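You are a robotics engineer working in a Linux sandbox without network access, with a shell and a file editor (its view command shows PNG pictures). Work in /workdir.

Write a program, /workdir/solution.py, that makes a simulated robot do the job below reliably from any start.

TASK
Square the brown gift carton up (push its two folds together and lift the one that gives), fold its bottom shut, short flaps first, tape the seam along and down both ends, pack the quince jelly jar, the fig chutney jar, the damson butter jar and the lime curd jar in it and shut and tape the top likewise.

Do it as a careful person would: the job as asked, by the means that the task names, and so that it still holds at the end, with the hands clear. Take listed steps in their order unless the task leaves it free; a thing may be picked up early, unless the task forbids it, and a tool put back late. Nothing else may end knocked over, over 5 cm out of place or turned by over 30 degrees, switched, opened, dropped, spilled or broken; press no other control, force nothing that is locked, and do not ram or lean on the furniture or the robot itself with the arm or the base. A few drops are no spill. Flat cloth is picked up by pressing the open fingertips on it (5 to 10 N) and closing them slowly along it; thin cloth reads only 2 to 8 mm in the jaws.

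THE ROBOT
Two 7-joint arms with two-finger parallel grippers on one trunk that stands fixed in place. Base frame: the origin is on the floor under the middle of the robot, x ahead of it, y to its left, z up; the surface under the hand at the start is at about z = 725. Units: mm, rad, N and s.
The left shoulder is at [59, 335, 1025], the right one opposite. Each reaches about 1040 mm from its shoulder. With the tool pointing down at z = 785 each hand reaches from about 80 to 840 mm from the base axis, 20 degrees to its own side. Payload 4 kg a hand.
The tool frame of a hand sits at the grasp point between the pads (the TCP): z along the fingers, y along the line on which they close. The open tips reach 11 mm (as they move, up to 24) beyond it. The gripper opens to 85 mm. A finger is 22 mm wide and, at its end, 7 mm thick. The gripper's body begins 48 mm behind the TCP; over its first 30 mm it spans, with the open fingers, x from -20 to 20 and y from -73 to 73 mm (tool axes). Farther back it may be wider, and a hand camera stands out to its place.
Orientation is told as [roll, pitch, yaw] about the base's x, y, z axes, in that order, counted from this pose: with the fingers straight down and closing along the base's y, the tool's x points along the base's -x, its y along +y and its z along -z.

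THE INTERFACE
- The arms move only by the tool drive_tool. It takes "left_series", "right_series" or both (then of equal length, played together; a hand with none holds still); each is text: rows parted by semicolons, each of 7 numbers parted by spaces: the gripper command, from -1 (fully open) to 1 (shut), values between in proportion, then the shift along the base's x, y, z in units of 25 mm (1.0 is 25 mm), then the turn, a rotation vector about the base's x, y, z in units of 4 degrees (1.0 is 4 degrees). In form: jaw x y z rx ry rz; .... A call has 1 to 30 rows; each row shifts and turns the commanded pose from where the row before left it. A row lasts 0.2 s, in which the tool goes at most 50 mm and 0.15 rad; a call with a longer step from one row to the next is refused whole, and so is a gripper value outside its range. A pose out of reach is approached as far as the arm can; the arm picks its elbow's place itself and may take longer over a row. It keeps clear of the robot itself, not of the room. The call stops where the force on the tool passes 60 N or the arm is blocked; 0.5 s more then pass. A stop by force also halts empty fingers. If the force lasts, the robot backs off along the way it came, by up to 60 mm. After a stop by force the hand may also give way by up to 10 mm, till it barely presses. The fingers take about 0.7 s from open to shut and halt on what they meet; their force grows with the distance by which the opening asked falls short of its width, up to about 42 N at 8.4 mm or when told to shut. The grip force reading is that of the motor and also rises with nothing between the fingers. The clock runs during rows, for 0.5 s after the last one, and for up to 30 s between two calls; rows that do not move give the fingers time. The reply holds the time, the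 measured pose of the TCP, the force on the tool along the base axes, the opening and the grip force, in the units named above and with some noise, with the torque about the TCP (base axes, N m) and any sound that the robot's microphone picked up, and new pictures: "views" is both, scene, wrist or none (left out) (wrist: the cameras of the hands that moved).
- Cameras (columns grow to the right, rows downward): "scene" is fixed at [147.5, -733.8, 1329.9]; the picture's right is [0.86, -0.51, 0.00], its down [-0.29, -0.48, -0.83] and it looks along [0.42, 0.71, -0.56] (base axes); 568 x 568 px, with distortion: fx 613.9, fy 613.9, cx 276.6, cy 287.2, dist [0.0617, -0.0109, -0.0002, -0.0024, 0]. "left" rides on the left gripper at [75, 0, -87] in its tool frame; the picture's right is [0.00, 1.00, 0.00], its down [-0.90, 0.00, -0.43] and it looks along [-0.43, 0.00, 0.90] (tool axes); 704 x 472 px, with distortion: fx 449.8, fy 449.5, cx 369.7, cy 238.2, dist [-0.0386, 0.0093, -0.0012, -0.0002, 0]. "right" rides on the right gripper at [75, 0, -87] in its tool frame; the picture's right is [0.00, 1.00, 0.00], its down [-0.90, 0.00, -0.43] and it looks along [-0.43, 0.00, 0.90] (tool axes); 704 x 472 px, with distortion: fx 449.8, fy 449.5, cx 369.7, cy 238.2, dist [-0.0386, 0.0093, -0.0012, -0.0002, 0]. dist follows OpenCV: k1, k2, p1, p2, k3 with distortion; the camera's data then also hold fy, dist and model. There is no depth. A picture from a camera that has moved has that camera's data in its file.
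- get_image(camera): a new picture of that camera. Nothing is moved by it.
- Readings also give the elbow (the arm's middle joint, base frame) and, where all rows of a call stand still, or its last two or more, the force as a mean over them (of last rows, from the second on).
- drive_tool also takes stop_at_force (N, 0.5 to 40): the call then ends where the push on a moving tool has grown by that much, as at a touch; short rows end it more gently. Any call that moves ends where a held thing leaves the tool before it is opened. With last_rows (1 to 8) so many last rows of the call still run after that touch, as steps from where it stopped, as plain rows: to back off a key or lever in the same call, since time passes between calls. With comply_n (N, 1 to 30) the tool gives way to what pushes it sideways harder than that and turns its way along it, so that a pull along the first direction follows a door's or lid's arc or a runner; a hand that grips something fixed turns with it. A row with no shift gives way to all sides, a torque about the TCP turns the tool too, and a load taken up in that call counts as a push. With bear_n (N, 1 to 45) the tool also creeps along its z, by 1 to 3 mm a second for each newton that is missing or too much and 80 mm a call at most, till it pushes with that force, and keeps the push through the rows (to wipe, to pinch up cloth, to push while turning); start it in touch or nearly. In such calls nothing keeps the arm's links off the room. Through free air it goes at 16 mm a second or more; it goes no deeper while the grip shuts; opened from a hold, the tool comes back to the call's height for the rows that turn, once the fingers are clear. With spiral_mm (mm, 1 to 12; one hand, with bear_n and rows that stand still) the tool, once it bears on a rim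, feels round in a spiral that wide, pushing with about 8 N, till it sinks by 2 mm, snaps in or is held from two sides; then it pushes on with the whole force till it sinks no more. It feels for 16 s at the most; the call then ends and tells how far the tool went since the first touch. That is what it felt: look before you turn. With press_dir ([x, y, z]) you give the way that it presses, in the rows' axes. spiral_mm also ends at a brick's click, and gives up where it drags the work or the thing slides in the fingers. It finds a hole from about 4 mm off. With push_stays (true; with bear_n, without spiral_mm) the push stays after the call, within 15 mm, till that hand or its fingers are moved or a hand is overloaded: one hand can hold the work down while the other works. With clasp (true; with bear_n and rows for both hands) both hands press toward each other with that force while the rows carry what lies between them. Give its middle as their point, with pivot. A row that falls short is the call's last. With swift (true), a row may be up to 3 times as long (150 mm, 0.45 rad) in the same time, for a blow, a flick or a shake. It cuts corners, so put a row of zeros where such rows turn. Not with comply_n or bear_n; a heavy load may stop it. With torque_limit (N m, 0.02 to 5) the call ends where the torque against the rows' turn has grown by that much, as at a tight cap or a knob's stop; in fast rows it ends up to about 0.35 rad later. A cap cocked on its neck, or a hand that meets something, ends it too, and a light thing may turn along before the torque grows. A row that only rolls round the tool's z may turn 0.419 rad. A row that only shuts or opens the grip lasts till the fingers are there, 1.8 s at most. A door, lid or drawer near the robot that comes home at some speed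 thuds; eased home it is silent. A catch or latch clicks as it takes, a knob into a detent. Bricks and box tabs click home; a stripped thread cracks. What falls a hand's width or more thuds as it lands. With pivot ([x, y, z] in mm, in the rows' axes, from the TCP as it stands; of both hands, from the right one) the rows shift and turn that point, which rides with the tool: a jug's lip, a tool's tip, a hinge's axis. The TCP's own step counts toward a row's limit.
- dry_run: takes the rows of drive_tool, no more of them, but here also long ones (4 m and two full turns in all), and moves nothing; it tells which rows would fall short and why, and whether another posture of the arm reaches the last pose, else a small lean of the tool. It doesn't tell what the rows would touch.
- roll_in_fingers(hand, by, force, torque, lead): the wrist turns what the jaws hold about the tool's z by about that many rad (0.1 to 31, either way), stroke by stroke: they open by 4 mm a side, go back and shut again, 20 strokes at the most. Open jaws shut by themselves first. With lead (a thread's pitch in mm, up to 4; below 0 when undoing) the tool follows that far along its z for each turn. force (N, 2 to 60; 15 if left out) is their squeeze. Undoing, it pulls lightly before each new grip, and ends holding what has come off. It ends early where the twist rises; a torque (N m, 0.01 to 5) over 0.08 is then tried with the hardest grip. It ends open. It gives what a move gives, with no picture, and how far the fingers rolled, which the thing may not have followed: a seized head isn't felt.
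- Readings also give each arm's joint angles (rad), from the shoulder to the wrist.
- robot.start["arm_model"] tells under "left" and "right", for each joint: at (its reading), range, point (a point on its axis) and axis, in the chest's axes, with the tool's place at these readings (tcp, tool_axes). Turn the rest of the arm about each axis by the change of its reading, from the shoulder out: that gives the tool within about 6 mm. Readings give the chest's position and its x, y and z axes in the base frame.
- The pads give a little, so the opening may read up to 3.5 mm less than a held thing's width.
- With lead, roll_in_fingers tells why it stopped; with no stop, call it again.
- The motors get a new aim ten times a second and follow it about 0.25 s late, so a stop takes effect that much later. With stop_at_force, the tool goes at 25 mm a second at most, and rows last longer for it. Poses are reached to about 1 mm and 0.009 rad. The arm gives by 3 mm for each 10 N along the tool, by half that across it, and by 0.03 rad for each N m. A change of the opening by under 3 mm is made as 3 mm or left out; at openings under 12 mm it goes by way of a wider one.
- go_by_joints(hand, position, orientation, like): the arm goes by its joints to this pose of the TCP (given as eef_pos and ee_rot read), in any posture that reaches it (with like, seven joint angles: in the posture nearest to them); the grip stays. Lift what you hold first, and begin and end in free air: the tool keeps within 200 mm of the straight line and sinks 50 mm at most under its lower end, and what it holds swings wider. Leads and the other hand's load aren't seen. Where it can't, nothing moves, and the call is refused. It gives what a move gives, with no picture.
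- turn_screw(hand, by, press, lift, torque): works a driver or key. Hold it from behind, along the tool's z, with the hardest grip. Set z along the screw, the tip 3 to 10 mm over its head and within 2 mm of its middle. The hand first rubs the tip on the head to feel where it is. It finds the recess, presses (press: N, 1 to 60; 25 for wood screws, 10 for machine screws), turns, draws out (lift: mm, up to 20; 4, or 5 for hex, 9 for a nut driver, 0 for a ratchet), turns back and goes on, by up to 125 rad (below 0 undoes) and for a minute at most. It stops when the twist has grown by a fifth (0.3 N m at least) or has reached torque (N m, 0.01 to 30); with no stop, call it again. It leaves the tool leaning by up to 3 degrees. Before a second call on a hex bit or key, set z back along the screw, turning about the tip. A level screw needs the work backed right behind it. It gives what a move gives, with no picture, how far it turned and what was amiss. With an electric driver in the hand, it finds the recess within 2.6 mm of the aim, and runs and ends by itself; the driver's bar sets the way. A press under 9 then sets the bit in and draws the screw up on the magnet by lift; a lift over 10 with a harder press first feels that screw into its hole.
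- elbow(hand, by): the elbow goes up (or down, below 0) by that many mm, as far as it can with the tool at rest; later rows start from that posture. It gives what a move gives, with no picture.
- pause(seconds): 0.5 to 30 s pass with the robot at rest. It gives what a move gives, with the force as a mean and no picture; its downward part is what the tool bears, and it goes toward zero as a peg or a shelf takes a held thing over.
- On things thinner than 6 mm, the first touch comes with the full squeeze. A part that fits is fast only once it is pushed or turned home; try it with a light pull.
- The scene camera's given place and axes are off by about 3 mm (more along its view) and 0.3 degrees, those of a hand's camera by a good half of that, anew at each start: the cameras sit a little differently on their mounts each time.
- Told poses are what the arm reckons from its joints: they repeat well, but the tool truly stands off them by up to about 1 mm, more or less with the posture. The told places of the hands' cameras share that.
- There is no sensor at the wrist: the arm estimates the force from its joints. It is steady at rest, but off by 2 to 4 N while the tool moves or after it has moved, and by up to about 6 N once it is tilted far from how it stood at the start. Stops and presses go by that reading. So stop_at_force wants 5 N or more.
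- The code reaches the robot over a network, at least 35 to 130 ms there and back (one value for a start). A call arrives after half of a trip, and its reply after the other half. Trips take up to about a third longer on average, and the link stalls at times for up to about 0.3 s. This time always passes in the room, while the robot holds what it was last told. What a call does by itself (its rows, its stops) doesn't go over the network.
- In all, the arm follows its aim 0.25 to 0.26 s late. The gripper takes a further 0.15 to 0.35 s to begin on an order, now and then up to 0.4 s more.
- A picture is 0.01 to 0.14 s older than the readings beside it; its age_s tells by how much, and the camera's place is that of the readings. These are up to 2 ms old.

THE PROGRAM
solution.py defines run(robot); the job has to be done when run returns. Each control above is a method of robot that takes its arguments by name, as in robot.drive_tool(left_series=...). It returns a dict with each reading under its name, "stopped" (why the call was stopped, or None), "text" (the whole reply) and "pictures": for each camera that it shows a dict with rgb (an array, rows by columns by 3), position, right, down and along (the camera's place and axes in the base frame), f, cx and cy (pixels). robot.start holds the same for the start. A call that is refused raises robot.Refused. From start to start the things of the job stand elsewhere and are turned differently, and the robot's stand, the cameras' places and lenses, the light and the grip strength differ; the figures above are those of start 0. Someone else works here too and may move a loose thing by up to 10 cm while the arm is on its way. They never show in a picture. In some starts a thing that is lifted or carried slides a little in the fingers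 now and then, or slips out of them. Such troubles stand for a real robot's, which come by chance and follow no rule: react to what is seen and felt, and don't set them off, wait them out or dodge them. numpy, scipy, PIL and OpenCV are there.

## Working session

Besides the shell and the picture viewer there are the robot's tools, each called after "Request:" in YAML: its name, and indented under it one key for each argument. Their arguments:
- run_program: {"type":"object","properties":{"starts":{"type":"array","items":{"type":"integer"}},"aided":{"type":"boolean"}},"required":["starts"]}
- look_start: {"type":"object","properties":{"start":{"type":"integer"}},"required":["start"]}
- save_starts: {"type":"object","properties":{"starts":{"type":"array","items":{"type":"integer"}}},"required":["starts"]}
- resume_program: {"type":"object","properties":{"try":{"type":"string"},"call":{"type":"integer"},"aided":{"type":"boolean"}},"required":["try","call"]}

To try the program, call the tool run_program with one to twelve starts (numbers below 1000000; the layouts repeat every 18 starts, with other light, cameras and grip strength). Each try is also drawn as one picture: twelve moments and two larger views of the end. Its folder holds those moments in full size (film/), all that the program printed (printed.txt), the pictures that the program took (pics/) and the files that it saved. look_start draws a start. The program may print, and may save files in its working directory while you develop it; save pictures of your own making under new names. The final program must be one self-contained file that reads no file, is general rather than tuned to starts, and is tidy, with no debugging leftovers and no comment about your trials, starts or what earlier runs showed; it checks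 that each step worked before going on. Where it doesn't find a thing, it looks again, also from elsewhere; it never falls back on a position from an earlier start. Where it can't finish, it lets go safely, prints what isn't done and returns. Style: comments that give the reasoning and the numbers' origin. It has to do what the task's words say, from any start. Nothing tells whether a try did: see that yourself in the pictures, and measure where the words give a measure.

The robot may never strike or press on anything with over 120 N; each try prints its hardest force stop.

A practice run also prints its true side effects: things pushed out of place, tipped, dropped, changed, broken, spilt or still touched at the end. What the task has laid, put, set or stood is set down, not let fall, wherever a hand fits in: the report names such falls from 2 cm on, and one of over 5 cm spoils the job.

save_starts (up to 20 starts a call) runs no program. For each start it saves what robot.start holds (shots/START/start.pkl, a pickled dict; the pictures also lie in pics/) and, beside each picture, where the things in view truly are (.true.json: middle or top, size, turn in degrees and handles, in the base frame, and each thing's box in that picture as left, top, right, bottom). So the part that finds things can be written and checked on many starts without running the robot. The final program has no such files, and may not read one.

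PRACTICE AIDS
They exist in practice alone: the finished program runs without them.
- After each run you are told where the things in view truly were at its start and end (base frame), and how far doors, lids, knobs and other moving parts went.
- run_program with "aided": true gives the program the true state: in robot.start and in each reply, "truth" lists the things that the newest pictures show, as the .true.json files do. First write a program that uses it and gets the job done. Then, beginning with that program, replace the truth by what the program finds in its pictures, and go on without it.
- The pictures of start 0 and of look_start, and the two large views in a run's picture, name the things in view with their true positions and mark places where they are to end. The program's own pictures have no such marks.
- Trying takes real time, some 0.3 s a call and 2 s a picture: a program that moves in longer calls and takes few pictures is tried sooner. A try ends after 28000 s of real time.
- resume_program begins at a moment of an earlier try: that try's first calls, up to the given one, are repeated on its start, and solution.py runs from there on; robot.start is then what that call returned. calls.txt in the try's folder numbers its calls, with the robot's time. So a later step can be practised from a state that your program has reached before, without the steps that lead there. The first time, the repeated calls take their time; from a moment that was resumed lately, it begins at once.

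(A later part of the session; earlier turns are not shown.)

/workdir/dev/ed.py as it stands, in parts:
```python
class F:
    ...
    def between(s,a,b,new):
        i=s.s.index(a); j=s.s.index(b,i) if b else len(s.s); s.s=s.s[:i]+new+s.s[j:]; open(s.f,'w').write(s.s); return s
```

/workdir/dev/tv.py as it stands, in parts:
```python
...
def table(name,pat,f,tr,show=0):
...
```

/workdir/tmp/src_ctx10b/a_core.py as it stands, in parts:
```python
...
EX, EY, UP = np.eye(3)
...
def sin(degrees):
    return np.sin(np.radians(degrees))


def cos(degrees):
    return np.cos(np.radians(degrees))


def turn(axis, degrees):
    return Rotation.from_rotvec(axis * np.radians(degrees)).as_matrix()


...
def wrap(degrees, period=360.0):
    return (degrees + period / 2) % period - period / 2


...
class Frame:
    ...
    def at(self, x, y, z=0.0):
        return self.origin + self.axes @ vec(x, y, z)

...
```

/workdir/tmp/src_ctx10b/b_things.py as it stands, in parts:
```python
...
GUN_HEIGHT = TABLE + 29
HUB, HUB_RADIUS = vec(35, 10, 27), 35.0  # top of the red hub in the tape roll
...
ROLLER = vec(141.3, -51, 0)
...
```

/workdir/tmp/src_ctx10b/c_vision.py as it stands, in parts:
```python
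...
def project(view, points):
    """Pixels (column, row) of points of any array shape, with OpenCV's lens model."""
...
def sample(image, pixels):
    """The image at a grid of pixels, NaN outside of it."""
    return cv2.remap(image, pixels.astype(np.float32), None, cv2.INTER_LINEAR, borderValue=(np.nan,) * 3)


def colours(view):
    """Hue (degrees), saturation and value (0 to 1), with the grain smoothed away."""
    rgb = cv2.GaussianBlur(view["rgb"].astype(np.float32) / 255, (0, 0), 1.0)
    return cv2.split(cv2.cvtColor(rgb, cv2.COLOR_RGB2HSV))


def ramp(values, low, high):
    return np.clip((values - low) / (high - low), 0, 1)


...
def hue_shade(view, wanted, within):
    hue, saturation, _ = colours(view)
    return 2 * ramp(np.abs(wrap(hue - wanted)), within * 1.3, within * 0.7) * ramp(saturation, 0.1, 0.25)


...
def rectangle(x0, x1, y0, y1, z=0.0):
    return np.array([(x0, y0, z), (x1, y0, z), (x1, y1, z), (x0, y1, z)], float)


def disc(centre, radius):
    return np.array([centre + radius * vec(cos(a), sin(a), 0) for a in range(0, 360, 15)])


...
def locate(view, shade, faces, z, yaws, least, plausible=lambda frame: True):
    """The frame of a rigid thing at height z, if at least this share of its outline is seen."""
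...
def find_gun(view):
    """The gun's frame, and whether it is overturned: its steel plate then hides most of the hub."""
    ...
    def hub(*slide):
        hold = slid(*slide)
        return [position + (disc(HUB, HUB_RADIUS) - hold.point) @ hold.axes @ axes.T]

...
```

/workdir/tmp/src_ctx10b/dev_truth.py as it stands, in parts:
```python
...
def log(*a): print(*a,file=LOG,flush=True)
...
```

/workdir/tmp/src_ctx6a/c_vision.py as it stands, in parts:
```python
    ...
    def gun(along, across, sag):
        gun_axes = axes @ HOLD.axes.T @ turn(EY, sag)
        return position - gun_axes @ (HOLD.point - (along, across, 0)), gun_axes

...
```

```bash
cd /workdir && sed -n 400,800p src/e_steps.py
```

```text
        arms.go("left", keep[2], step=10)
        unloaded = arms.force("right")[2]
        arms.go("right", *right_flap, step=8, rest=1)
        # Folding the last flap takes some 5 N sideways, which only this press holds the box against.
        if arms.press("right", 19, depth=16, unloaded=unloaded) < 12:
            raise Trouble("the right hand does not feel its long flap")

        arms.withdraw("left", 110)
        over = shifted(astride(box, left_start, 76), box.axes @ vec(0, 10, 0))
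        arms.go("left", (box.at(-60, 160, 130), box.axes @ yawed(180), 76), (None, box.axes @ yawed(90)),
                (None, over[1]), shifted(over, 70 * UP), over, rest=1)
        unloaded = arms.force("left")[2]
        arms.go("left", *(astride(box, angle) for angle in (*range(left_start + 14, 80, 14), 85)), step=12, rest=1)
        self.hold_seam(unloaded)
        arms.withdraw("right", 110)
        arms.go("right", (box.at(110, -150, 190), None), (None, yawed(-180)))

    # ---- the tape gun

    def look_at_gun(self):
        self.arms.rest("right", -180)
        self.gun = self.eyes.gun(self.gun.origin)
        return self.gun

    def grip_gun(self, hold):
        """Shut the right hand on the handle of the gun just seen."""
        arms, take = self.arms, self.gun.waypoint(*hold, opening=50)
        # The wrist turns the way that keeps it within its range of yaws.
        yaw = wrap(heading(-take[1][:, 0]) + 135) - 135
        arms.go("right", (at_height(take[0], 1000), yawed((yaw - 180) / 2)), (None, take[1], 50), shifted(take, 60 * UP))
        if arms.go("right", take, stop_at_force=15) or not 19 < arms.grip("right", SHUT) < 26:
            raise Trouble("the right hand missed the gun's handle")

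    def leave_gun(self):
        self.arms.grip("right", 50)
        self.arms.shift("right", 200 * UP)

    def tidy_gun(self):
        """A gun that has slipped out of the hand is slid back to its place, right side up."""
        place = self.gun_place
        # Between carton, leaflet and table's edge there is room here for its 310 mm to turn round.
        # At this yaw the wrist that turns it up is neither too near the shoulder nor too far.
        clearing = Frame((490, self.station[1] - 260, GUN_HEIGHT), 27)
        for _ in range(7 if place else 0):
            gun = self.look_at_gun()
            goal = clearing if gun.overturned else place
            if flat_distance(gun.origin, goal.origin) > 20 or abs(wrap(gun.yaw - goal.yaw)) > 10:
                self.slide_gun(clearing, goal)
            elif gun.overturned:
                self.turn_gun_up()
            else:
                self.gun_place = None
                return
        if place:
            raise Trouble("the gun does not get back to its place")

    def slide_gun(self, clearing, goal):
        """Out from behind the carton, away from the leaflet, round in the clearing, and on."""
        gun = self.gun
        swing = np.clip(wrap(goal.yaw - gun.yaw), -90, 90)
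        # Either way round, the jaws fit the handle: take the one that leaves the wrist most room.
        hold = Hold(vec(-70, 17 if gun.overturned else -17, 0), yawed(180 * (-45 < wrap(gun.yaw + swing / 2) < 135)))
        self.grip_gun(hold)
        x, y = gun.origin[0], min(gun.origin[1], clearing.origin[1])
        route = [gun, Frame((x, y, GUN_HEIGHT), gun.yaw), Frame((clearing.origin[0], y, GUN_HEIGHT), gun.yaw),
                 Frame(clearing.origin, gun.yaw), Frame(clearing.origin, gun.yaw + swing)]
        route += [goal] * int(abs(swing) < 90)
        self.arms.go("right", *(between(a, b, t).waypoint(*hold) for a, b in zip(route, route[1:])
                                for t in (0.25, 0.5, 0.75, 1)), step=12, swing=0.08)
        self.leave_gun()
        self.gun = route[-1]

    def turn_gun_up(self):
        """Roll the overturned gun over the rim of its tape, till it is a third past the balance.

        Let go, it then settles on its right side. The handle is raised and the hand is slanted
        toward its end, so that the wrist stays above the table.
        """
        arms, gun = self.arms, self.gun
        hold, middle = Hold(vec(-80, 17, -4), turn(EY, -35) @ yawed(180)), HUB * (1, -1, 0)

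        def rolled(share):
            axes = gun.axes @ turn(EY, 26 * share) @ turn(EX, 126 * share)
            height = TABLE + 52 * np.hypot(*axes[:2, 2]) + 27 * abs(axes[2, 2])
            return holding_gun(middle, at_height(gun.at(*middle), height), axes, hold)

        self.grip_gun(hold)
        arms.go("right", *map(rolled, np.linspace(0, 1, 13)[1:]), swing=0.08)
        arms.grip("right", OPEN)
        arms.shift("right", gun.axes @ vec(-40, -90, 0), step=10)
        arms.shift("right", 150 * UP)
        arms.go("right", (at_height(gun.origin, 1040), yawed(-180)))

    def take_gun(self):
        """Take the gun by its handle, roll it upright, and lift it."""
        gun = self.gun = self.gun_place = self.eyes.gun(self.look_at_gun().origin, height=980)
        self.grip_gun(HOLD)
        # The gun still lies flat, so whatever this first picture shows is the camera's own error.
        self.hold, self.no_slide = HOLD, self.eyes.slide()
        self.put_down = self.put_gun_back
        self.arms.go("right", *(rolled_up(gun, share) for share in np.linspace(0, 1, 11)[1:]),
                     *gun_route(gun), swing=0.08, carrying=["right"])

    def check_hold(self):
        slide = self.eyes.slide() - self.no_slide
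        if abs(slide[0]) > 25 or abs(slide[2]) > 12:
            raise Trouble("the gun has slid too far in the fingers")
        self.hold = slid(*slide)

    def put_gun_back(self):
        arms, gun = self.arms, self.gun_place
        self.put_down = None
        if arms.width("right") < 15:  # it has fallen out
            return
        route = gun_route(gun)
        if arms.aim["right"][0][1] > route[-1][0][1] + 20:  # at the carton: lift off it first
            arms.go("right", (at_height(arms.aim["right"][0], self.carton.origin[2] + 242), None), carrying=["right"])
            arms.withdraw("left", 100)
            arms.go("right", (vec(450, -400, 1130), route[-1][1]), swing=0.1, carrying=["right"])
        hold = self.hold._replace(axes=HOLD.axes)  # the table takes the sag out again
        arms.go("right", *route[::-1], swing=0.1, carrying=["right"])
        # A heel that meets the table early tells how far the gun has slid out of the hand.
        down = rolled_up(gun, 1, hold)
        arms.go("right", shifted(down, 60 * UP), swing=0.1, rest=2, carrying=["right"])
        arms.press("right", 5, depth=50, unloaded=arms.force("right")[2], step=5)
        early = arms.aim["right"][0][2] - down[0][2]
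        if early > 12:
            hold = hold._replace(point=hold.point - EX * min(early / sin(25), 85))
            arms.go("right", shifted(rolled_up(gun, 1, hold), 20 * UP), carrying=["right"])
        arms.go("right", *(rolled_up(gun, share, hold) for share in np.linspace(1, 0, 11)), step=12, swing=0.08)
        self.leave_gun()

    def roll_tape(self):
        """Up the far wall, along the seam, down the near wall, and cut."""
        arms = self.arms
        top = Frame(self.carton.at(0, 0, BOARD / 2), self.carton.yaw)

        def roller(x, z, pitch):
            return holding_gun(ROLLER, top.at(x, 0, z), top.axes @ turn(EY, pitch) @ turn(EX, 90), self.hold)

        def roll(*stages, step=5):
            arms.go("right", *(roller(*stage) for stage in stages), step=step, rest=1, carrying=["right"])

        self.check_hold()
        start = roller(130, 60, 100)
        arms.go("right", shifted(start, -100 * EY), start, carrying=["right"])
        self.check_hold()
        arms.go("right", roller(130, -43, 104), roller(122, -43, 104), step=20, rest=2, carrying=["right"])
        # The tape takes from about 3 N on, which is 0.6 N m at the end of the gun.
        unloaded, weight, firm, sink = arms.torque("right")[1], arms.force("right")[2], 0, 0
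        for x in range(113, 91, -3):
            roll((x, -43, 104))
            firm += unloaded - arms.torque("right")[1] > 0.6
            if unloaded - arms.torque("right")[1] > 0.95 or firm == 3:
                break
        for z in (-30, -18, -6):
            roll((x, z, 104), step=4)
        roll((104, -3, 102), (109, 2, 102), (108, 9, 102), (101, 14, 100), (93, 14, 95), (91, 10, 90), step=4)

        def along_seam(*stages):
            """The roller sinks or rises, within a few mm, so as to bear with 6 to 14 N."""
            nonlocal sink
            for x, z, pitch in stages:
                roll((x, z - sink, pitch), step=6)
                while arms.force("right")[2] - weight < 6 and sink < 7:
                    sink += 1.2
                    roll((x, z - sink, pitch))
                sink -= 1.2 * (arms.force("right")[2] - weight > 14)

        along_seam(*((x, 9, 90) for x in (91, 70, 48, 25)))

        # The tape now holds the seam, and the left hand makes way by moving to the box's edge.
        aside = top.waypoint((-65, 50, 1), leaning(1, 40, 0), vec(0, 7, 24), SHUT)
        arms.go("left", (arms.aim["left"][0] + 60 * UP, None), shifted(aside, vec(0, 20, 56)), aside, rest=1)
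        arms.press("left", 12, depth=18, unloaded=arms.force("left")[2])

        along_seam((0, 8.5, 75), (-25, 7, 60), (-50, 5.5, 50), (-75, 5.5, 35), (-90, 5, 20))
        # Pressed against the corner the level gun would wedge, so it goes round it through the air.
        roll((-97, 7, 20), (-104, 12, 20), (-113, 8, 20), (-116, -2, 20), (-116, -10, 20), step=4)

        def push():
            """The roller is 0.1 m below the hand, so the torque tells of the push as the force does."""
            return (arms.torque("right")[1] / 0.1 - arms.force("right")[0]) / 2

        x, unloaded = -113, push()
        for z in (-10, -25, -38):
            roll((x, z, 20))
            while push() - unloaded < 6 and x < -96:
                x += 1.5
                roll((x, z, 20))
        # Tipped forward, the gun sets its blade on the tape.
        arms.sounds.clear()
        roll((-125, -38, 20), (-125, -35, 40), (-120, -28, 55), (-120, -28, 70), step=8)
        for x in np.arange(x - 15, x, 3):
            if "snap" in arms.sounds:
                break
            roll((x, -28, 70), step=3)
        roll((-135, -25, 70), step=15)

    # ---- turning over and packing

    def clasp_box(self):
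        """Take the long walls between both hands' fingertips, near the box's centre of weight."""
        arms, box = self.arms, self.carton
        held = Frame(box.at(0, 0, -CLASP_DEPTH), box.yaw)
        arms.both(clasp, [(Frame(held.at(0, 0, 200), box.yaw), 0, 45, -80), (held, 0, 45, -60), (held, 0, 45, -8)],
                  rest=1)
        unloaded = arms.force("left")[1] - arms.force("right")[1]
        arms.both(clasp, [(held, 0, 45)], step=4, rest=1)
        if arms.force("left")[1] - arms.force("right")[1] - unloaded < 8:
            raise Trouble("the hands do not feel the box between them")
        return held

    def turn_over(self):
        """Roll the box end over end between both hands."""
        arms = self.arms
        if self.turned:
            with suppress(Trouble):  # it may have come to stand on its bottom after all
                return self.look_at_box("top", detours=())
        self.stages = [CLOSED]
        box = self.look_at_box("bottom", left=90)
        self.rest(90, -90)
        start = self.clasp_box()
        self.turned, self.stages = True, [UPRIGHT]
        lifted, aloft = Frame(start.at(0, 0, 70), box.yaw), Frame((480, -150, 950), 0)
        over, down = (Frame(self.station + (CLASP_DEPTH + 1 + lift) * UP, 0) for lift in (72, 0))
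        shares = np.linspace(0, 1, 8)[1:]
        arms.both(clasp, [(lifted, 0, 45)] + [(between(lifted, aloft, t), 0, 45 * (1 - t)) for t in shares], step=15)
        arms.both(clasp, [(aloft, roll, 0) for roll in range(10, 181, 10)], swing=0.1)
        arms.both(clasp, [(between(aloft, over, t), 180, -55 * t) for t in shares], step=15)
        arms.both(clasp, [(down, 180, -55)], step=8)
        arms.both(clasp, [(down, 180, -55, -20), (Frame(down.at(0, 0, 220), 0), 180, -55, -35)])
        self.carton = down
        self.look_at_box("top", left=90)

    def spread_flaps(self):
        """Bend the long top flaps outward, so that a hand fits in."""
        arms = self.arms
        box = self.box_at_station("top", left=270)
        arms.rest("right", -270)

        def inside(side, angle, radius, lift=0):
            point = (0, side * (HALF_WIDTH + radius * sin(angle) - BOARD / 2 * cos(angle)),
                     radius * cos(angle) + BOARD / 2 * sin(angle) + lift)
            return box.waypoint(point, leaning(side, 30, 270 * side), tip(1, 50), 50)

        # Held at 68 degrees for a while, they spring back to about half of that.
        self.stages = [UPRIGHT, SPREAD]
        arms.both(inside, [(-20, 58, 90), (-20, 58)])
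        arms.both(inside, [(angle, 55) for angle in (0, 20, 35, 50, 68)], step=10)
        arms.wait(4)
        arms.both(inside, [(45, 56), (20, 58), (0, 60, 10), (0, 60, 120)], step=15)
        if max(self.look_at_box("top", left=270).flaps[1::2]) > -22:
            raise Trouble("the long flaps do not stay spread")

    def is_packed(self, name):
        """True if the jar stands in the carton, as the last view of the carton shows it."""
        jar = find_jar(self.eyes.view, name)
        return bool(jar) and np.all(np.abs((jar.origin - self.carton.origin) @ self.carton.axes)[:2]
                                    < (HALF_LENGTH - 20, HALF_WIDTH - 20))

    def pack(self, name):
        """True once the jar stands in the carton."""
        arms, jars = self.arms, self.tray.jars
        x, y, yaw = PACKING[name]
        box = self.box_at_station("top", left=yaw)
        if self.is_packed(name):
            return True
        arms.rest("right", -90)
        near, jar = jars.setdefault(name, self.tray.origin), None
        # Beside the carton's spread flap the hand only fits with its flat side toward it.
        take_yaw = yaw if near[1] - box.origin[1] > 235 else 270
        arms.rest("left", take_yaw)
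        with suppress(Trouble):
            jar = self.eyes.jar(name, near, take_yaw)
        if jar is None or jar.origin[1] - box.origin[1] < 140:
            self.bring_back(name, jar or self.eyes.fallen_jar(name, near))
            return False
        jars[name] = jar.origin

        def room(yaw):
            """How far the fingertips keep from the middles of the other jars; 42 mm is ample."""
            return min([42, *(flat_distance(Frame(jar.origin, yaw).at(0, 40 * side), other)
                              for other in jars.values() if other is not jar.origin for side in (1, -1))])

        take_yaw = max(range(max(take_yaw - 90, 0), min(take_yaw + 90, 270) + 1, 15),
                       key=lambda other: room(other) - 0.01 * abs(other - take_yaw))
        # The hand leans toward its camera, away from the flap behind it.
        turning = [turn(UP, angle) @ turn(EY, -8) @ DOWN for angle in np.linspace(take_yaw, yaw + box.yaw, 4)]
        take, axes = at_height(jar.origin, LID_HEIGHT - 13), turning[-1]
        arms.go("left", (take + 50 * UP, turning[0], 72))
        self.grip_jar(take)
        place = at_height(box.at(x, y), take[2] + BOARD)
        over = (at_height(box.origin, 990), turn(EX, -15) @ axes)
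        arms.go("left", *((at_height(take, 990), turned) for turned in turning), over,
                (at_height((box.origin + place) / 2, 900), axes), carrying=["left"])
        self.set_jar_down(place)
        arms.go("left", (place + 60 * UP, None), over)
        self.look_at_box("top", left=yaw)
        if not self.is_packed(name):
            raise Trouble(f"the {name} jar does not stand in the carton")
        del jars[name]
        return True

    def pack_strays(self):
        for name in self.strays:
            if not any(self.pack(name) for _ in range(5)):
                raise Trouble(f"the {name} jar does not come to stand in the tray")

    def bring_back(self, name, jar):
        """A stray jar first waits till the others are out of the hand's way."""
        spot = at_height(self.tray.origin, JAR_AXIS) + 35 * EY
        if name not in self.strays:
            self.strays.append(name)
            spot = jar.origin
        elif jar.origin[1] - self.carton.origin[1] < 200:
            self.fetch_jar(jar, spot)
        else:
            self.stand_jar_up(jar, spot + 3 * UP)
        self.tray.jars[name] = spot

    def fetch_jar(self, jar, spot):
        """Reach slantwise under the carton's flap, and take the jar by its sides or by its ends."""
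        arms, take = self.arms, at_height(jar.origin, JAR_AXIS)
        axes = turn(UP, 270 + min(wrap(jar.yaw, 90), 25)) @ turn(EY, -42) @ DOWN
        outside = take + 70 * EY + 40 * UP
        arms.go("left", (outside + 150 * UP, axes, OPEN), (outside, None))
        self.grip_jar(take)
        arms.go("left", (outside, None), carrying=["left"])
        self.set_jar_down(spot + 4 * UP)
        arms.withdraw("left", 100)

    def stand_jar_up(self, jar, spot):
        """Lay the jar on this spot with its lid toward the carton, and give it a quarter turn."""
        arms = self.arms
        # With its camera on the lid's side the hand ends that turn camera up.
        # The jaws square up a jar whose yaw the wrist cannot quite reach.
        yaw = np.clip((jar.yaw + 225) % 360 - 45, -20, 290)
        arms.rest("left", np.clip(yaw, 0, 270))
        take, axes = at_height(jar.origin, spot[2]), leaning(1, 15, yaw)
        arms.go("left", (take - 200 * axes[:, 2], axes, OPEN), (take - 50 * axes[:, 2], None))
        self.grip_jar(take)
        arms.go("left", (take + 70 * UP, None), *((spot + 70 * UP, turn(UP, angle) @ axes)
                                                  for angle in np.linspace(0, 90 - yaw, 4)), carrying=["left"])
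        self.set_jar_down(spot)
        arms.go("left", (spot - 6 * EY, leaning(1, -30, 90), 72))
        self.grip_jar(spot - 6 * EY)
        arms.go("left", (spot + 70 * UP, None), (None, leaning(1, 60, 90)), carrying=["left"])
        self.set_jar_down(spot + 9 * UP)
        arms.go("left", (spot + 120 * UP, None, OPEN), (spot + 240 * UP, yawed(90)))

    def grip_jar(self, take):
        """The jaws are asked for 5 mm less than the jar's width, which is a squeeze of some 30 N."""
        arms = self.arms
        if arms.go("left", (take, None), stop_at_force=12) or not 46 < arms.grip("left", 45) < 65:
            raise Trouble("the left hand missed the jar")

        def put_back(axes=arms.aim["left"][1]):
            if arms.width("left") > 46:
                arms.go("left", (at_height(arms.aim["left"][0], 990), None), (at_height(take, 990), axes))
                self.set_jar_down(take)

        self.put_down = put_back

    def set_jar_down(self, place):
        """Feeling for the last 25 mm, in case the jar has slid down in the fingers."""
        arms = self.arms
        arms.go("left", (place + 70 * UP, None), (place + 25 * UP, None), rest=2, carrying=["left"])
        arms.press("left", 6, depth=33, unloaded=arms.force("left")[2], step=3)
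        self.put_down = None
        arms.grip("left", arms.width("left") + 12)
```

```bash
cd /workdir && ls runs | tail -12 && grep -n "==" runs/071_start142/log.txt | tail -5; awk '/== \(.shut., .top/{f=1} f' runs/071_start142/log.txt | cut -c1-200 | sed -n 1,200p | grep -n -B8 -A25 "left the tool" | tail -70
```

```text
067_start2
068_start2
069_start123
070_start34
071_start140
071_start141
071_start142
071_start143
071_start144
071_start145
071_start146
071_start31
587:== ('let_go', None) 486
590:== ('shut', 'top') 488
607:== ('let_go', None) 497
610:== ('shut', 'top') 499
627:== ('let_go', None) 508
51-[444] 981 grip_gun:1237 L(423,-202,845) F1,3,15 w52.5 R*(420,-489,754) F0,1,2 w50.4 Ty-0.06
52-[445] 983 grip_gun:1237 L(423,-202,845) F1,3,15 w52.5 R*(420,-489,754) F2,0,3 w21.9 Ty0.15
53-[446] 984 take_gun:1305 L(423,-202,845) F1,3,15 w52.5 R*(420,-490,754) F1,0,3 w21.9 Ty-0.13
54-#45 find_slide [-1.41 -0.86  4.43] 1.0 
55-[447] 990 take_gun:1307 L(423,-202,845) F1,3,15 w52.5 R*(474,-432,962) F1,1,-1 w21.9 Ty0.81
56-[448] 993 take_gun:1307 L(423,-202,845) F1,3,15 w52.5 R*(500,-420,1050) F3,-1,-1 w21.9 Ty0.36
57-[449] 994 check_hold:1311 L(423,-202,845) F1,3,15 w52.5 R*(500,-420,1050) F3,-1,-1 w21.9 Ty0.38
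58-#46 find_slide [ 0.73 -2.6   8.01] 1.0 
59:[450] 995 roll_tape:1352 L(423,-204,850) F1,2,7 w51.3 R*(594,-352,1060) F1,-2,2 w0.0 Ty0.35 heard: thud stopped in row 4 (right hand): the held thing left the tool; the commanded pose is now the measu
60-[451] 997 roll_tape:1352 L*(423,-202,845) F-2,1,20 w52.8 R(593,-352,1060) F1,-2,2 w0.0 Ty0.35
61-== ('let_go', None) 451
62-[452] 1000 let_go:905 L*(423,-205,853) F1,1,4 w68.4 R(594,-352,1060) F2,-2,3 w0.0 Ty0.31
63-[453] 1001 let_go:907 L*(415,-198,879) F1,0,1 w68.1 R(594,-352,1060) F2,-1,4 w0.0 Ty0.31
64-[454] 1002 let_go:908 L*(415,-197,1036) F2,1,-1 w68.1 R(594,-352,1060) F2,-1,4 w0.0 Ty0.32
65-[455] 1004 let_go:905 L(415,-197,1036) F1,1,0 w68.1 R*(594,-352,1060) F1,-1,4 w14.7 Ty0.34
66-== ('shut', 'top') 455
67-[456] 1006 look_at_gun:1227 L(415,-197,1036) F1,1,1 w68.1 R*(481,-430,1080) F2,0,2 w14.7 Ty0.33
68-[457] 1011 look_at_gun:1227 L(415,-197,1036) F2,1,0 w68.1 R*(480,-430,1080) F1,0,1 w14.7 Ty0.15
69-[458] 1012 look_at_gun:1228 L(415,-197,1036) F1,1,0 w68.1 R*(443,-467,1047) F2,4,3 w84.9 Ty0.54
70-#47 find_gun None 0.13 0.09 0.08 0.23 0.1 0.16 0.19 0.0 
71-[459] 1016 look_at_gun:1228 L(415,-197,1036) F0,0,0 w68.1 R*(536,-450,1187) F0,1,1 w84.9 Ty0.11
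72-#48 find_gun None 0.05 0.0 0.05 0.04 0.0 0.0 0.14 0.0 
73-[460] 1020 look_at_gun:1228 L(415,-197,1036) F0,2,0 w68.1 R*(595,-220,1187) F1,2,2 w84.9 Ty0.27
74-#49 find_gun None 0.41 0.29 0.15 0.23 0.33 0.33 0.19 0.25 
75-[461] 1025 look_at_gun:1228 L(415,-197,1036) F0,0,1 w68.1 R*(535,-680,1186) F1,3,-1 w84.9 Ty0.15
76-#50 find_gun None 0.14 0.15 0.14 0.0 0.27 0.14 0.0 0.0 
77-[462] 1029 look_at_gun:1228 L(415,-197,1036) F-0,-0,0 w68.1 R*(444,-467,1136) F0,3,3 w84.9 Ty0.18
78-#51 find_gun None 0.1 0.2 0.08 0.15 0.09 0.19 0.09 0.1 
79-[463] 1032 look_at_gun:1228 L(415,-197,1036) F0,0,-0 w68.1 R*(373,-538,1137) F1,4,2 w84.9 Ty0.31
80-#52 find_gun None 0.21 0.22 0.41 0.2 0.26 0.37 0.12 0.16 
81-[464] 1036 look_at_gun:1228 L(415,-197,1036) F0,0,0 w68.1 R*(503,-397,1137) F0,2,2 w84.9 Ty0.11
82-#53 find_gun None 0.12 0.09 0.06 0.14 0.08 0.16 0.11 0.0 
83-== ('let_go', None) 464
84-[465] 1040 let_go:905 L*(415,-197,1036) F0,-0,0 w82.8 R(503,-397,1137) F0,2,2 w84.9 Ty0.07
```

View /workdir/runs/071_start142/film.png

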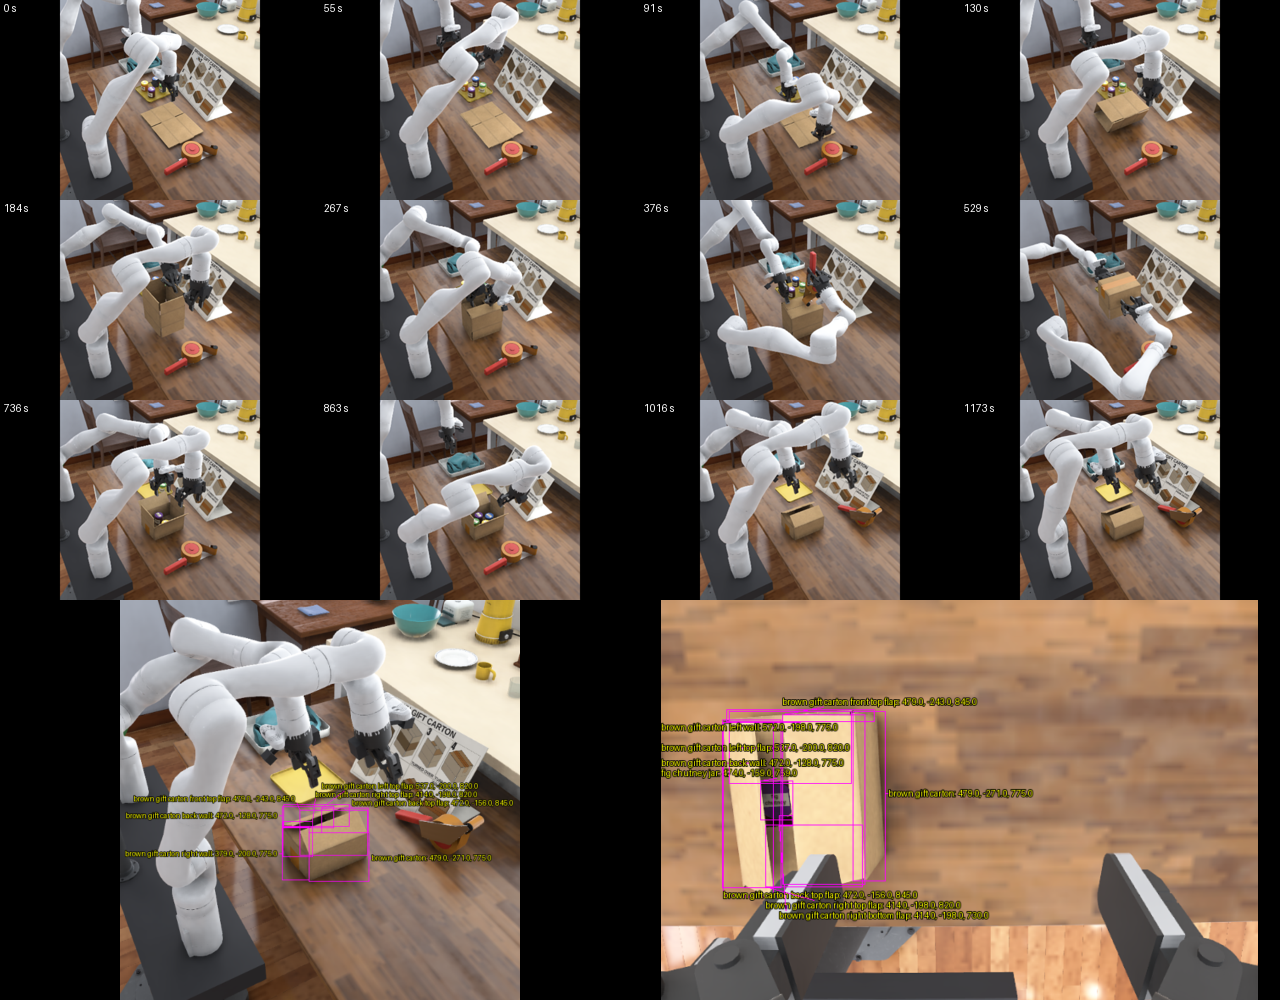

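```bash
cd /workdir && cat dev/v1.py && python3 dev/v1.py 2 0.9 071:142:48 071:142:49 071:142:53 071:142:50 && cat dev/tg2.py && cat dev/tail_gdrop.py
```

```text
exec(open('/workdir/dev/ds.py').read())
import sys
ims=[]
for a in sys.argv[3:]:
    r,s,n=a.split(':'); f=f'/workdir/runs/{r}_start{s}/look_{int(n):02d}.pkl'; ims.append((a,load(f)[3]['rgb']))
mont(ims,'/workdir/tmp/m.png',int(sys.argv[1]),float(sys.argv[2]))
exec(open('/workdir/dev/ds.py').read()); exec(open('/workdir/src/a_core.py').read()); exec(open('/workdir/src/b_things.py').read()); exec(open('/workdir/src/c_vision.py').read())
import time
for a in sys.argv[1:]:
    r,s,n=a.split(':'); v=load(f'/workdir/runs/{r}_start{s}/look_{int(n):02d}.pkl')[3]
    LAST.clear(); t=time.time(); g=find_gun(v); print(a,g and (g.origin.round(1),round(float(g.yaw),1),g.overturned),LAST,round(time.time()-t,1))
import random
def run(robot):
    job=Job(dev(robot)); a=job.arms; random.seed(int(robot.start['left_eef_pos'][0]*10)+SEED)
    job.survey(); job.square_up(); job.stand_up(); job.box_at_station('bottom'); job.stages=STAGES; job.fold('bottom'); job.let_go(); job.stages=[AJAR]
    home=None
    for i in range(7):
        job.box_at_station('bottom')
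        gun=job.gun=job.eyes.gun(job.look_at_gun().origin,height=980); home=job.gun_place=home or gun
        job.grip_gun(HOLD); top=Frame(job.carton.at(0,0,BOARD/2),job.carton.yaw)
        roller=lambda x,z,p: holding_gun(ROLLER,top.at(x,0,z),top.axes@turn(EY,p)@turn(EX,90))
        start=roller(130,60,100)
        rows=a._rows({'right':[*(rolled_up(gun,s) for s in np.linspace(0,1,11)[1:]),*gun_route(gun)]},40,0.08); n1=len(rows)
        aim=a.aim['right']; a.aim['right']=rows[-1]['right'][:2]
        rows+=a._rows({'right':[shifted(start,-100*EY),start,roller(130,-43,104)]},40,0.14); a.aim['right']=aim
        k=random.randint(22,len(rows)-3)
        with suppress(Trouble): a.go('right',*[(*r['right'][:2],0 if j<k else 27) for j,r in enumerate(rows[:k+5])],carrying=['right'])
        a.wait(1); p=a.pose('right')[0].round(); job.let_go(); n=_n[0]; said=[]
        for attempt in range(3):
            try: job.tidy_gun(); break
            except Trouble as t: said.append(str(t)[:50]); job.let_go()
        g=next((t for m in range(n+1,_n[0]+1) if (t:=pickle.load(open(f'look_{m:02d}.pkl','rb'))[3]['truth'].get('red tape gun'))),None)
        log('DROP',i,f'row {k}/{n1}/{len(rows)} hand',p.tolist(),'looks',n+1,_n[0],g and (g['centre'],g['yaw'],g.get('tilt')),said,'OK' if job.gun_place is None else 'FAIL')
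        if job.gun_place: return
```

View /workdir/tmp/m.png

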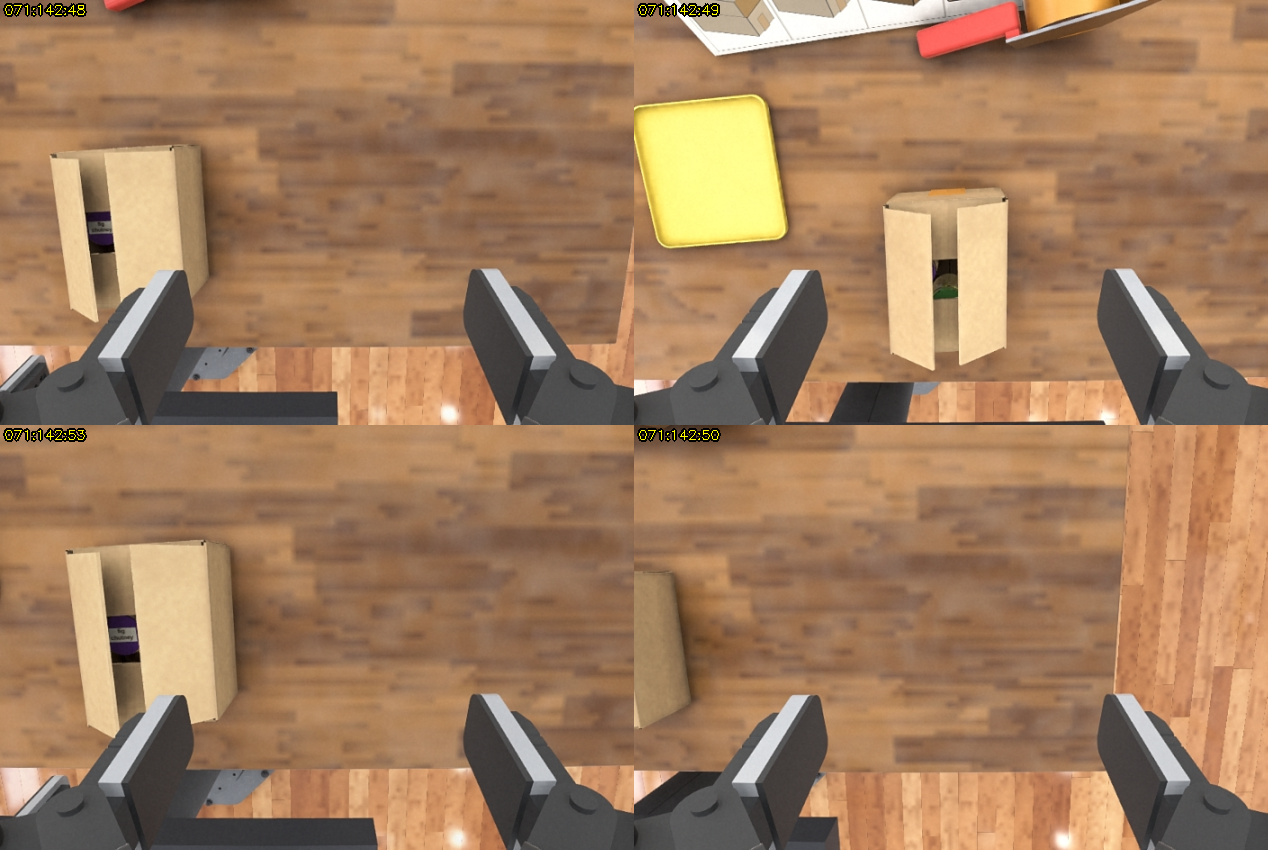

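```bash
cd /workdir && cat dev/ds.py && for s in 31 145 146; do grep -h "left the tool\|thud" runs/071_start$s/log.txt | grep -v "fold:\|astride" | cut -c1-150; done; python3 dev/v1.py 3 0.6 065:126:53 065:126:54 065:128:25 065:128:26 065:128:27 065:2:26 065:2:27 065:31:23 065:31:24 065:2:28 065:31:25 065:126:56; grep -h DROP runs/065*/log.txt | grep FAIL | cut -c1-260
```

```text
import pickle,glob,cv2,numpy as np,sys,os
def load(f):
    n,a,k,v=pickle.load(open(f,'rb')); v['rgb']=cv2.imdecode(v['rgb'],1)[:,:,::-1].copy(); return n,a,k,v
def looks(name,pat='runs/*/look_*.pkl'):
    for f in sorted(glob.glob(pat)):
        n,a,k,v=pickle.load(open(f,'rb'))
        if n==name: v['rgb']=cv2.imdecode(v['rgb'],1)[:,:,::-1].copy(); yield f[5:-4].replace('_start','s').replace('/look',''),a,k,v
def mont(ims,out,cols,sc=1.0):
    L=[]
    for t,im in ims:
        im=cv2.resize(np.ascontiguousarray(im[:,:,::-1]),None,fx=sc,fy=sc,interpolation=cv2.INTER_AREA if sc<1 else cv2.INTER_CUBIC); cv2.putText(im,t,(4,14),0,0.45,(0,0,0),3); cv2.putText(im,t,(4,14),0,0.45,(0,255,255),1); L.append(im)
    H=max(i.shape[0] for i in L); W=max(i.shape[1] for i in L); M=np.zeros(((len(L)+cols-1)//cols*H,cols*W,3),np.uint8)
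    for k,i in enumerate(L): M[k//cols*H:k//cols*H+i.shape[0],k%cols*W:k%cols*W+i.shape[1]]=i
    cv2.imwrite(out,M)
[138] 337 take_gun:1307 L(437,-165,920) F-0,2,7 w50.9 R*(440,-391,814) F1,1,0 w0.0 Ty-0.11 stopped in row 14 (right hand): the held thing left the too
[329] 754 pack:1501 L*(347,151,893) F-0,-0,-1 w44.8 R(480,-430,1080) F-0,-1,-1 w85.1 Ty0.24 stopped in row 4 (left hand): the held thing left the tool
DROP 0 row 42/38/49 hand [652.0, -222.0, 1100.0] looks 16 20 ([627.0, -124.0, 754.0], -122.0, 0) ["the right hand missed the gun's handle", "the right hand missed the gun's handle", "the right hand missed the gun's handle"] FAIL
DROP 4 row 31/38/50 hand [497.0, -442.0, 1033.0] looks 53 75 ([629.0, -537.0, 774.0], 144.0, 90) ['the tape gun is not to be seen', 'the tape gun is not to be seen', 'the tape gun is not to be seen'] FAIL
DROP 0 row 52/44/56 hand [671.0, -206.0, 1029.0] looks 15 19 ([736.0, -170.0, 752.0], -96.0, 176) ['the right hand did not get to its aim', 'the right hand did not get to its aim', 'the right hand did not get to its aim'] FAIL
DROP 1 row 42/38/50 hand [674.0, -202.0, 1136.0] looks 25 45 ([660.0, -250.0, 774.0], -48.0, 90) ['the tape gun is not to be seen', 'the tape gun is not to be seen', 'the tape gun is not to be seen'] FAIL
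DROP 1 row 45/38/50 hand [681.0, -203.0, 1029.0] looks 26 46 ([721.0, -175.0, 802.0], -161.0, 90) ['the tape gun is not to be seen', 'the tape gun is not to be seen', 'the tape gun is not to be seen'] FAIL
DROP 1 row 47/38/51 hand [693.0, -164.0, 1028.0] looks 23 43 ([725.0, -148.0, 808.0], -168.0, 90) ['the tape gun is not to be seen', 'the tape gun is not to be seen', 'the tape gun is not to be seen'] FAIL
```

View /workdir/tmp/m.png

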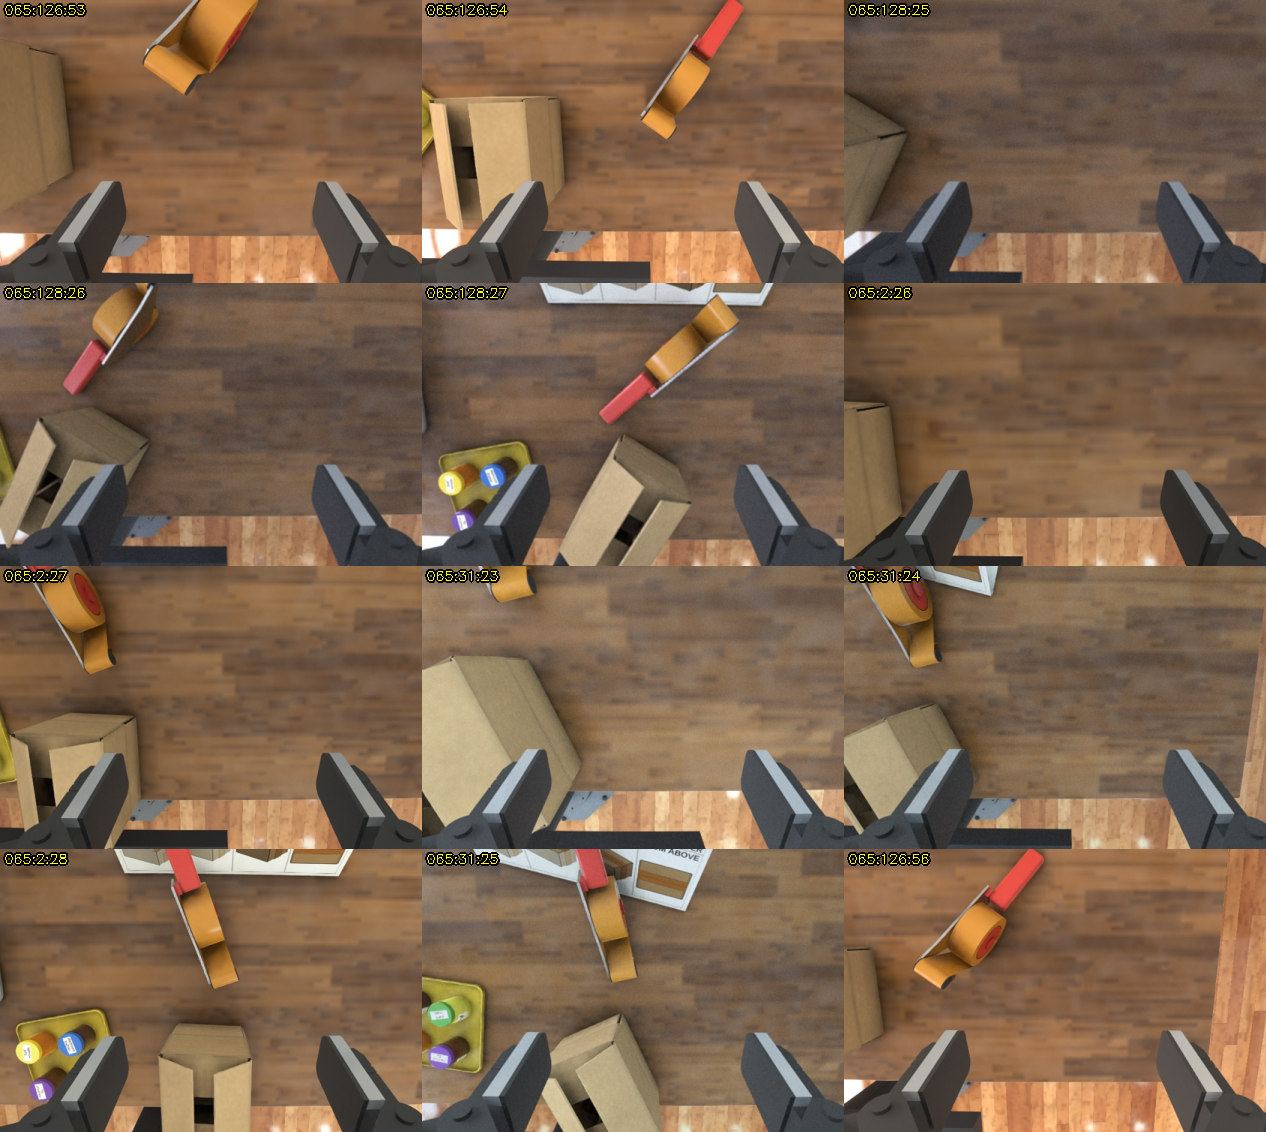

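```bash
cd /workdir && cat > tmp/e1.py <<'EOF'
exec(open('/workdir/dev/ed.py').read())
r=F('c_vision.py')
r('''def placed(faces''','''def cylinder(centre, radius, half_length):
    """Its two ends, and enough cuts along its upright axis to fill its outline from any side."""
    cut = rectangle(-radius, radius, -half_length, half_length) @ turn(EX, 90)
    return ([disc(centre + z * UP, radius) for z in (-half_length, half_length)]
            + [centre + cut @ turn(UP, a) for a in range(0, 180, 30)])


def placed(faces''')
r.between('def find_gun(view):','def find_slide','''def find_gun(view):
    """The gun's frame and its side: 1 as it should lie, 0 on edge, and -1 overturned, where
    its steel plate hides most of the hub."""
    hue, saturation, value = colours(view)
    red = hue_shade(view, 3, 13)
    # The orange tape has twice the chroma of the table.
    vivid = ramp(np.abs(wrap(hue - 18)), 30, 24) * 2 * np.log(np.maximum(saturation * value, 0.2) / 0.2)

    def redness(gun, centre, radius):
        return np.mean(sample(red, project(view, disc(gun.at(*centre), radius)[None])) > 1)

    right_side = [disc(HUB, HUB_RADIUS), *(rectangle(*HANDLE, z) for z in (-12, 12))]
    other_side = [np.array([(33 + 34 * cos(a), -9 - 34 * sin(a), 25) for a in range(24, 157, 12)]),
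                  *(rectangle(-153, -43, 6, 28, z) for z in (-18, 6))]
    on_edge = [face @ ON_EDGE.T + 20 * UP for face in (*cylinder(ROLL, 52, 25), *cylinder(ROLLER, 18, 25),
                                                       *(rectangle(-153, -20, y, y, -12) + [[0, 0, 0], [0, 0, 0], [0, 0, 24], [0, 0, 24]] for y in (-6, -28)))]
    for side, shade, faces, plausible in (
            (1, red, right_side, lambda gun: redness(gun, HUB, 22) > 0.4),
            (-1, red, other_side, lambda gun: redness(gun, (33, -32, 25), 6) > 0.6 > redness(gun, (33, 0, 25), 12)),
            (0, vivid, on_edge, lambda gun: redness(gun, (-70, 0, 10), 6) > 0.6 > 3 * redness(gun, (35, 0, 80), 12))):
        if gun := locate(view, shade, faces, GUN_HEIGHT, range(0, 360, 2 if side < 0 else 4), 0.55 if side else 0.3, plausible):
            gun.side = side
            return gun
    return None


''')
r=F('b_things.py')
r('''HANDLE = (''','''ROLL = HUB * (1, 1, 0)
ON_EDGE = turn(EY, -8) @ turn(EX, 90)  # fallen so that it stands on its roller and its handle's end
HANDLE = (''')
EOF
python3 tmp/e1.py && sed -i 's/g.overturned/g.side/; s/,LAST,round/,LAST[-4:],(lambda t:t and (t["centre"],t["yaw"],t.get("tilt")))(v["truth"].get("red tape gun")),round/' dev/tg2.py && python3 dev/tg2.py 065:126:{53..59} 065:128:{25..31} 065:2:{26..32} 065:31:{23..29} 071:142:{47..53}
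```

```text
065:126:53 None [0.15, 0.34, 0.13, 0.13] ([629.0, -537.0, 774.0], 144.0, 90) 3.0
065:126:54 (array([ 649.7, -557.5,  754. ]), 147.4, 0) [0.22, 0.19, 0.3, 0.61] ([629.0, -537.0, 774.0], 144.0, 90) 2.6
065:126:55 None [0.26, 0.14, 0.17, 0.25] None 2.7
065:126:56 (array([ 640.9, -522.7,  754. ]), 135.4, 0) [0.45, 0.17, 0.21, 0.37] ([629.0, -537.0, 774.0], 144.0, 90) 2.6
065:126:57 None [0.42, 0.22, 0.09, 0.13] ([629.0, -537.0, 774.0], 144.0, 90) 2.8
065:126:58 None [0.22, 0.0, 0.13, 0.17] ([629.0, -537.0, 774.0], 144.0, 90) 2.7
065:126:59 (array([ 651., -558.,  754.]), 146.2, 0) [0.19, 0.2, 0.54, 0.54] ([629.0, -537.0, 774.0], 144.0, 90) 2.6
065:128:25 None [0.11, 0.09, 0.1, 0.17] None 2.9
065:128:26 None [0.25, 0.18, 0.15, 0.2] None 2.6
065:128:27 (array([ 660.4, -256.2,  754. ]), -48.2, 0) [0.19, 0.34, 0.4, 0.6] ([660.0, -250.0, 774.0], -48.0, 90) 2.6
065:128:28 None [0.15, 0.13, 0.14, 0.14] None 2.7
065:128:29 None [0.09, 0.12, 0.1, 0.1] None 2.7
065:128:30 None [0.11, 0.15, 0.16, 0.08] None 2.8
065:128:31 (array([ 676.5, -238.7,  754. ]), -40.2, 0) [0.31, 0.31, 0.26, 0.43] None 2.7
065:2:26 None [0.13, 0.11, 0.08, 0.12] None 2.9
065:2:27 None [0.13, 0.24, 0.16, 0.17] None 2.7
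065:2:28 (array([ 738.6, -170.3,  754. ]), -161.7, 0) [0.13, 0.24, 0.14, 0.68] ([721.0, -175.0, 802.0], -161.0, 90) 2.6
065:2:29 None [0.0, 0.16, 0.13, 0.0] None 2.5
065:2:30 None [0.07, 0.14, 0.0, 0.06] None 2.6
065:2:31 None [0.15, 0.23, 0.09, 0.23] None 2.6
065:2:32 None [0.15, 0.14, 0.14, 0.12] None 2.7
065:31:23 None [0.12, 0.13, 0.08, 0.16] None 2.9
065:31:24 None [0.18, 0.13, 0.08, 0.17] None 2.7
065:31:25 (array([ 726.9, -144.9,  754. ]), -167.4, 0) [0.18, 0.0, 0.44, 0.53] ([725.0, -148.0, 808.0], -168.0, 90) 2.7
065:31:26 None [0.09, 0.14, 0.14, 0.11] None 2.5
065:31:27 None [0.13, 0.09, 0.09, 0.09] None 2.7
065:31:28 None [0.17, 0.16, 0.1, 0.06] None 2.6
065:31:29 None [0.13, 0.18, 0.13, 0.25] None 2.6
071:142:47 None [0.18, 0.0, 0.12, 0.0] None 2.9
071:142:48 None [0.1, 0.0, 0.0, 0.15] None 2.6
071:142:49 None [0.22, 0.0, 0.22, 0.12] None 2.7
071:142:50 None [0.09, 0.0, 0.0, 0.04] None 2.6
071:142:51 None [0.0, 0.06, 0.09, 0.0] None 2.6
071:142:52 None [0.18, 0.0, 0.0, 0.0] None 2.6
071:142:53 None [0.09, 0.12, 0.08, 0.11] None 2.7
```

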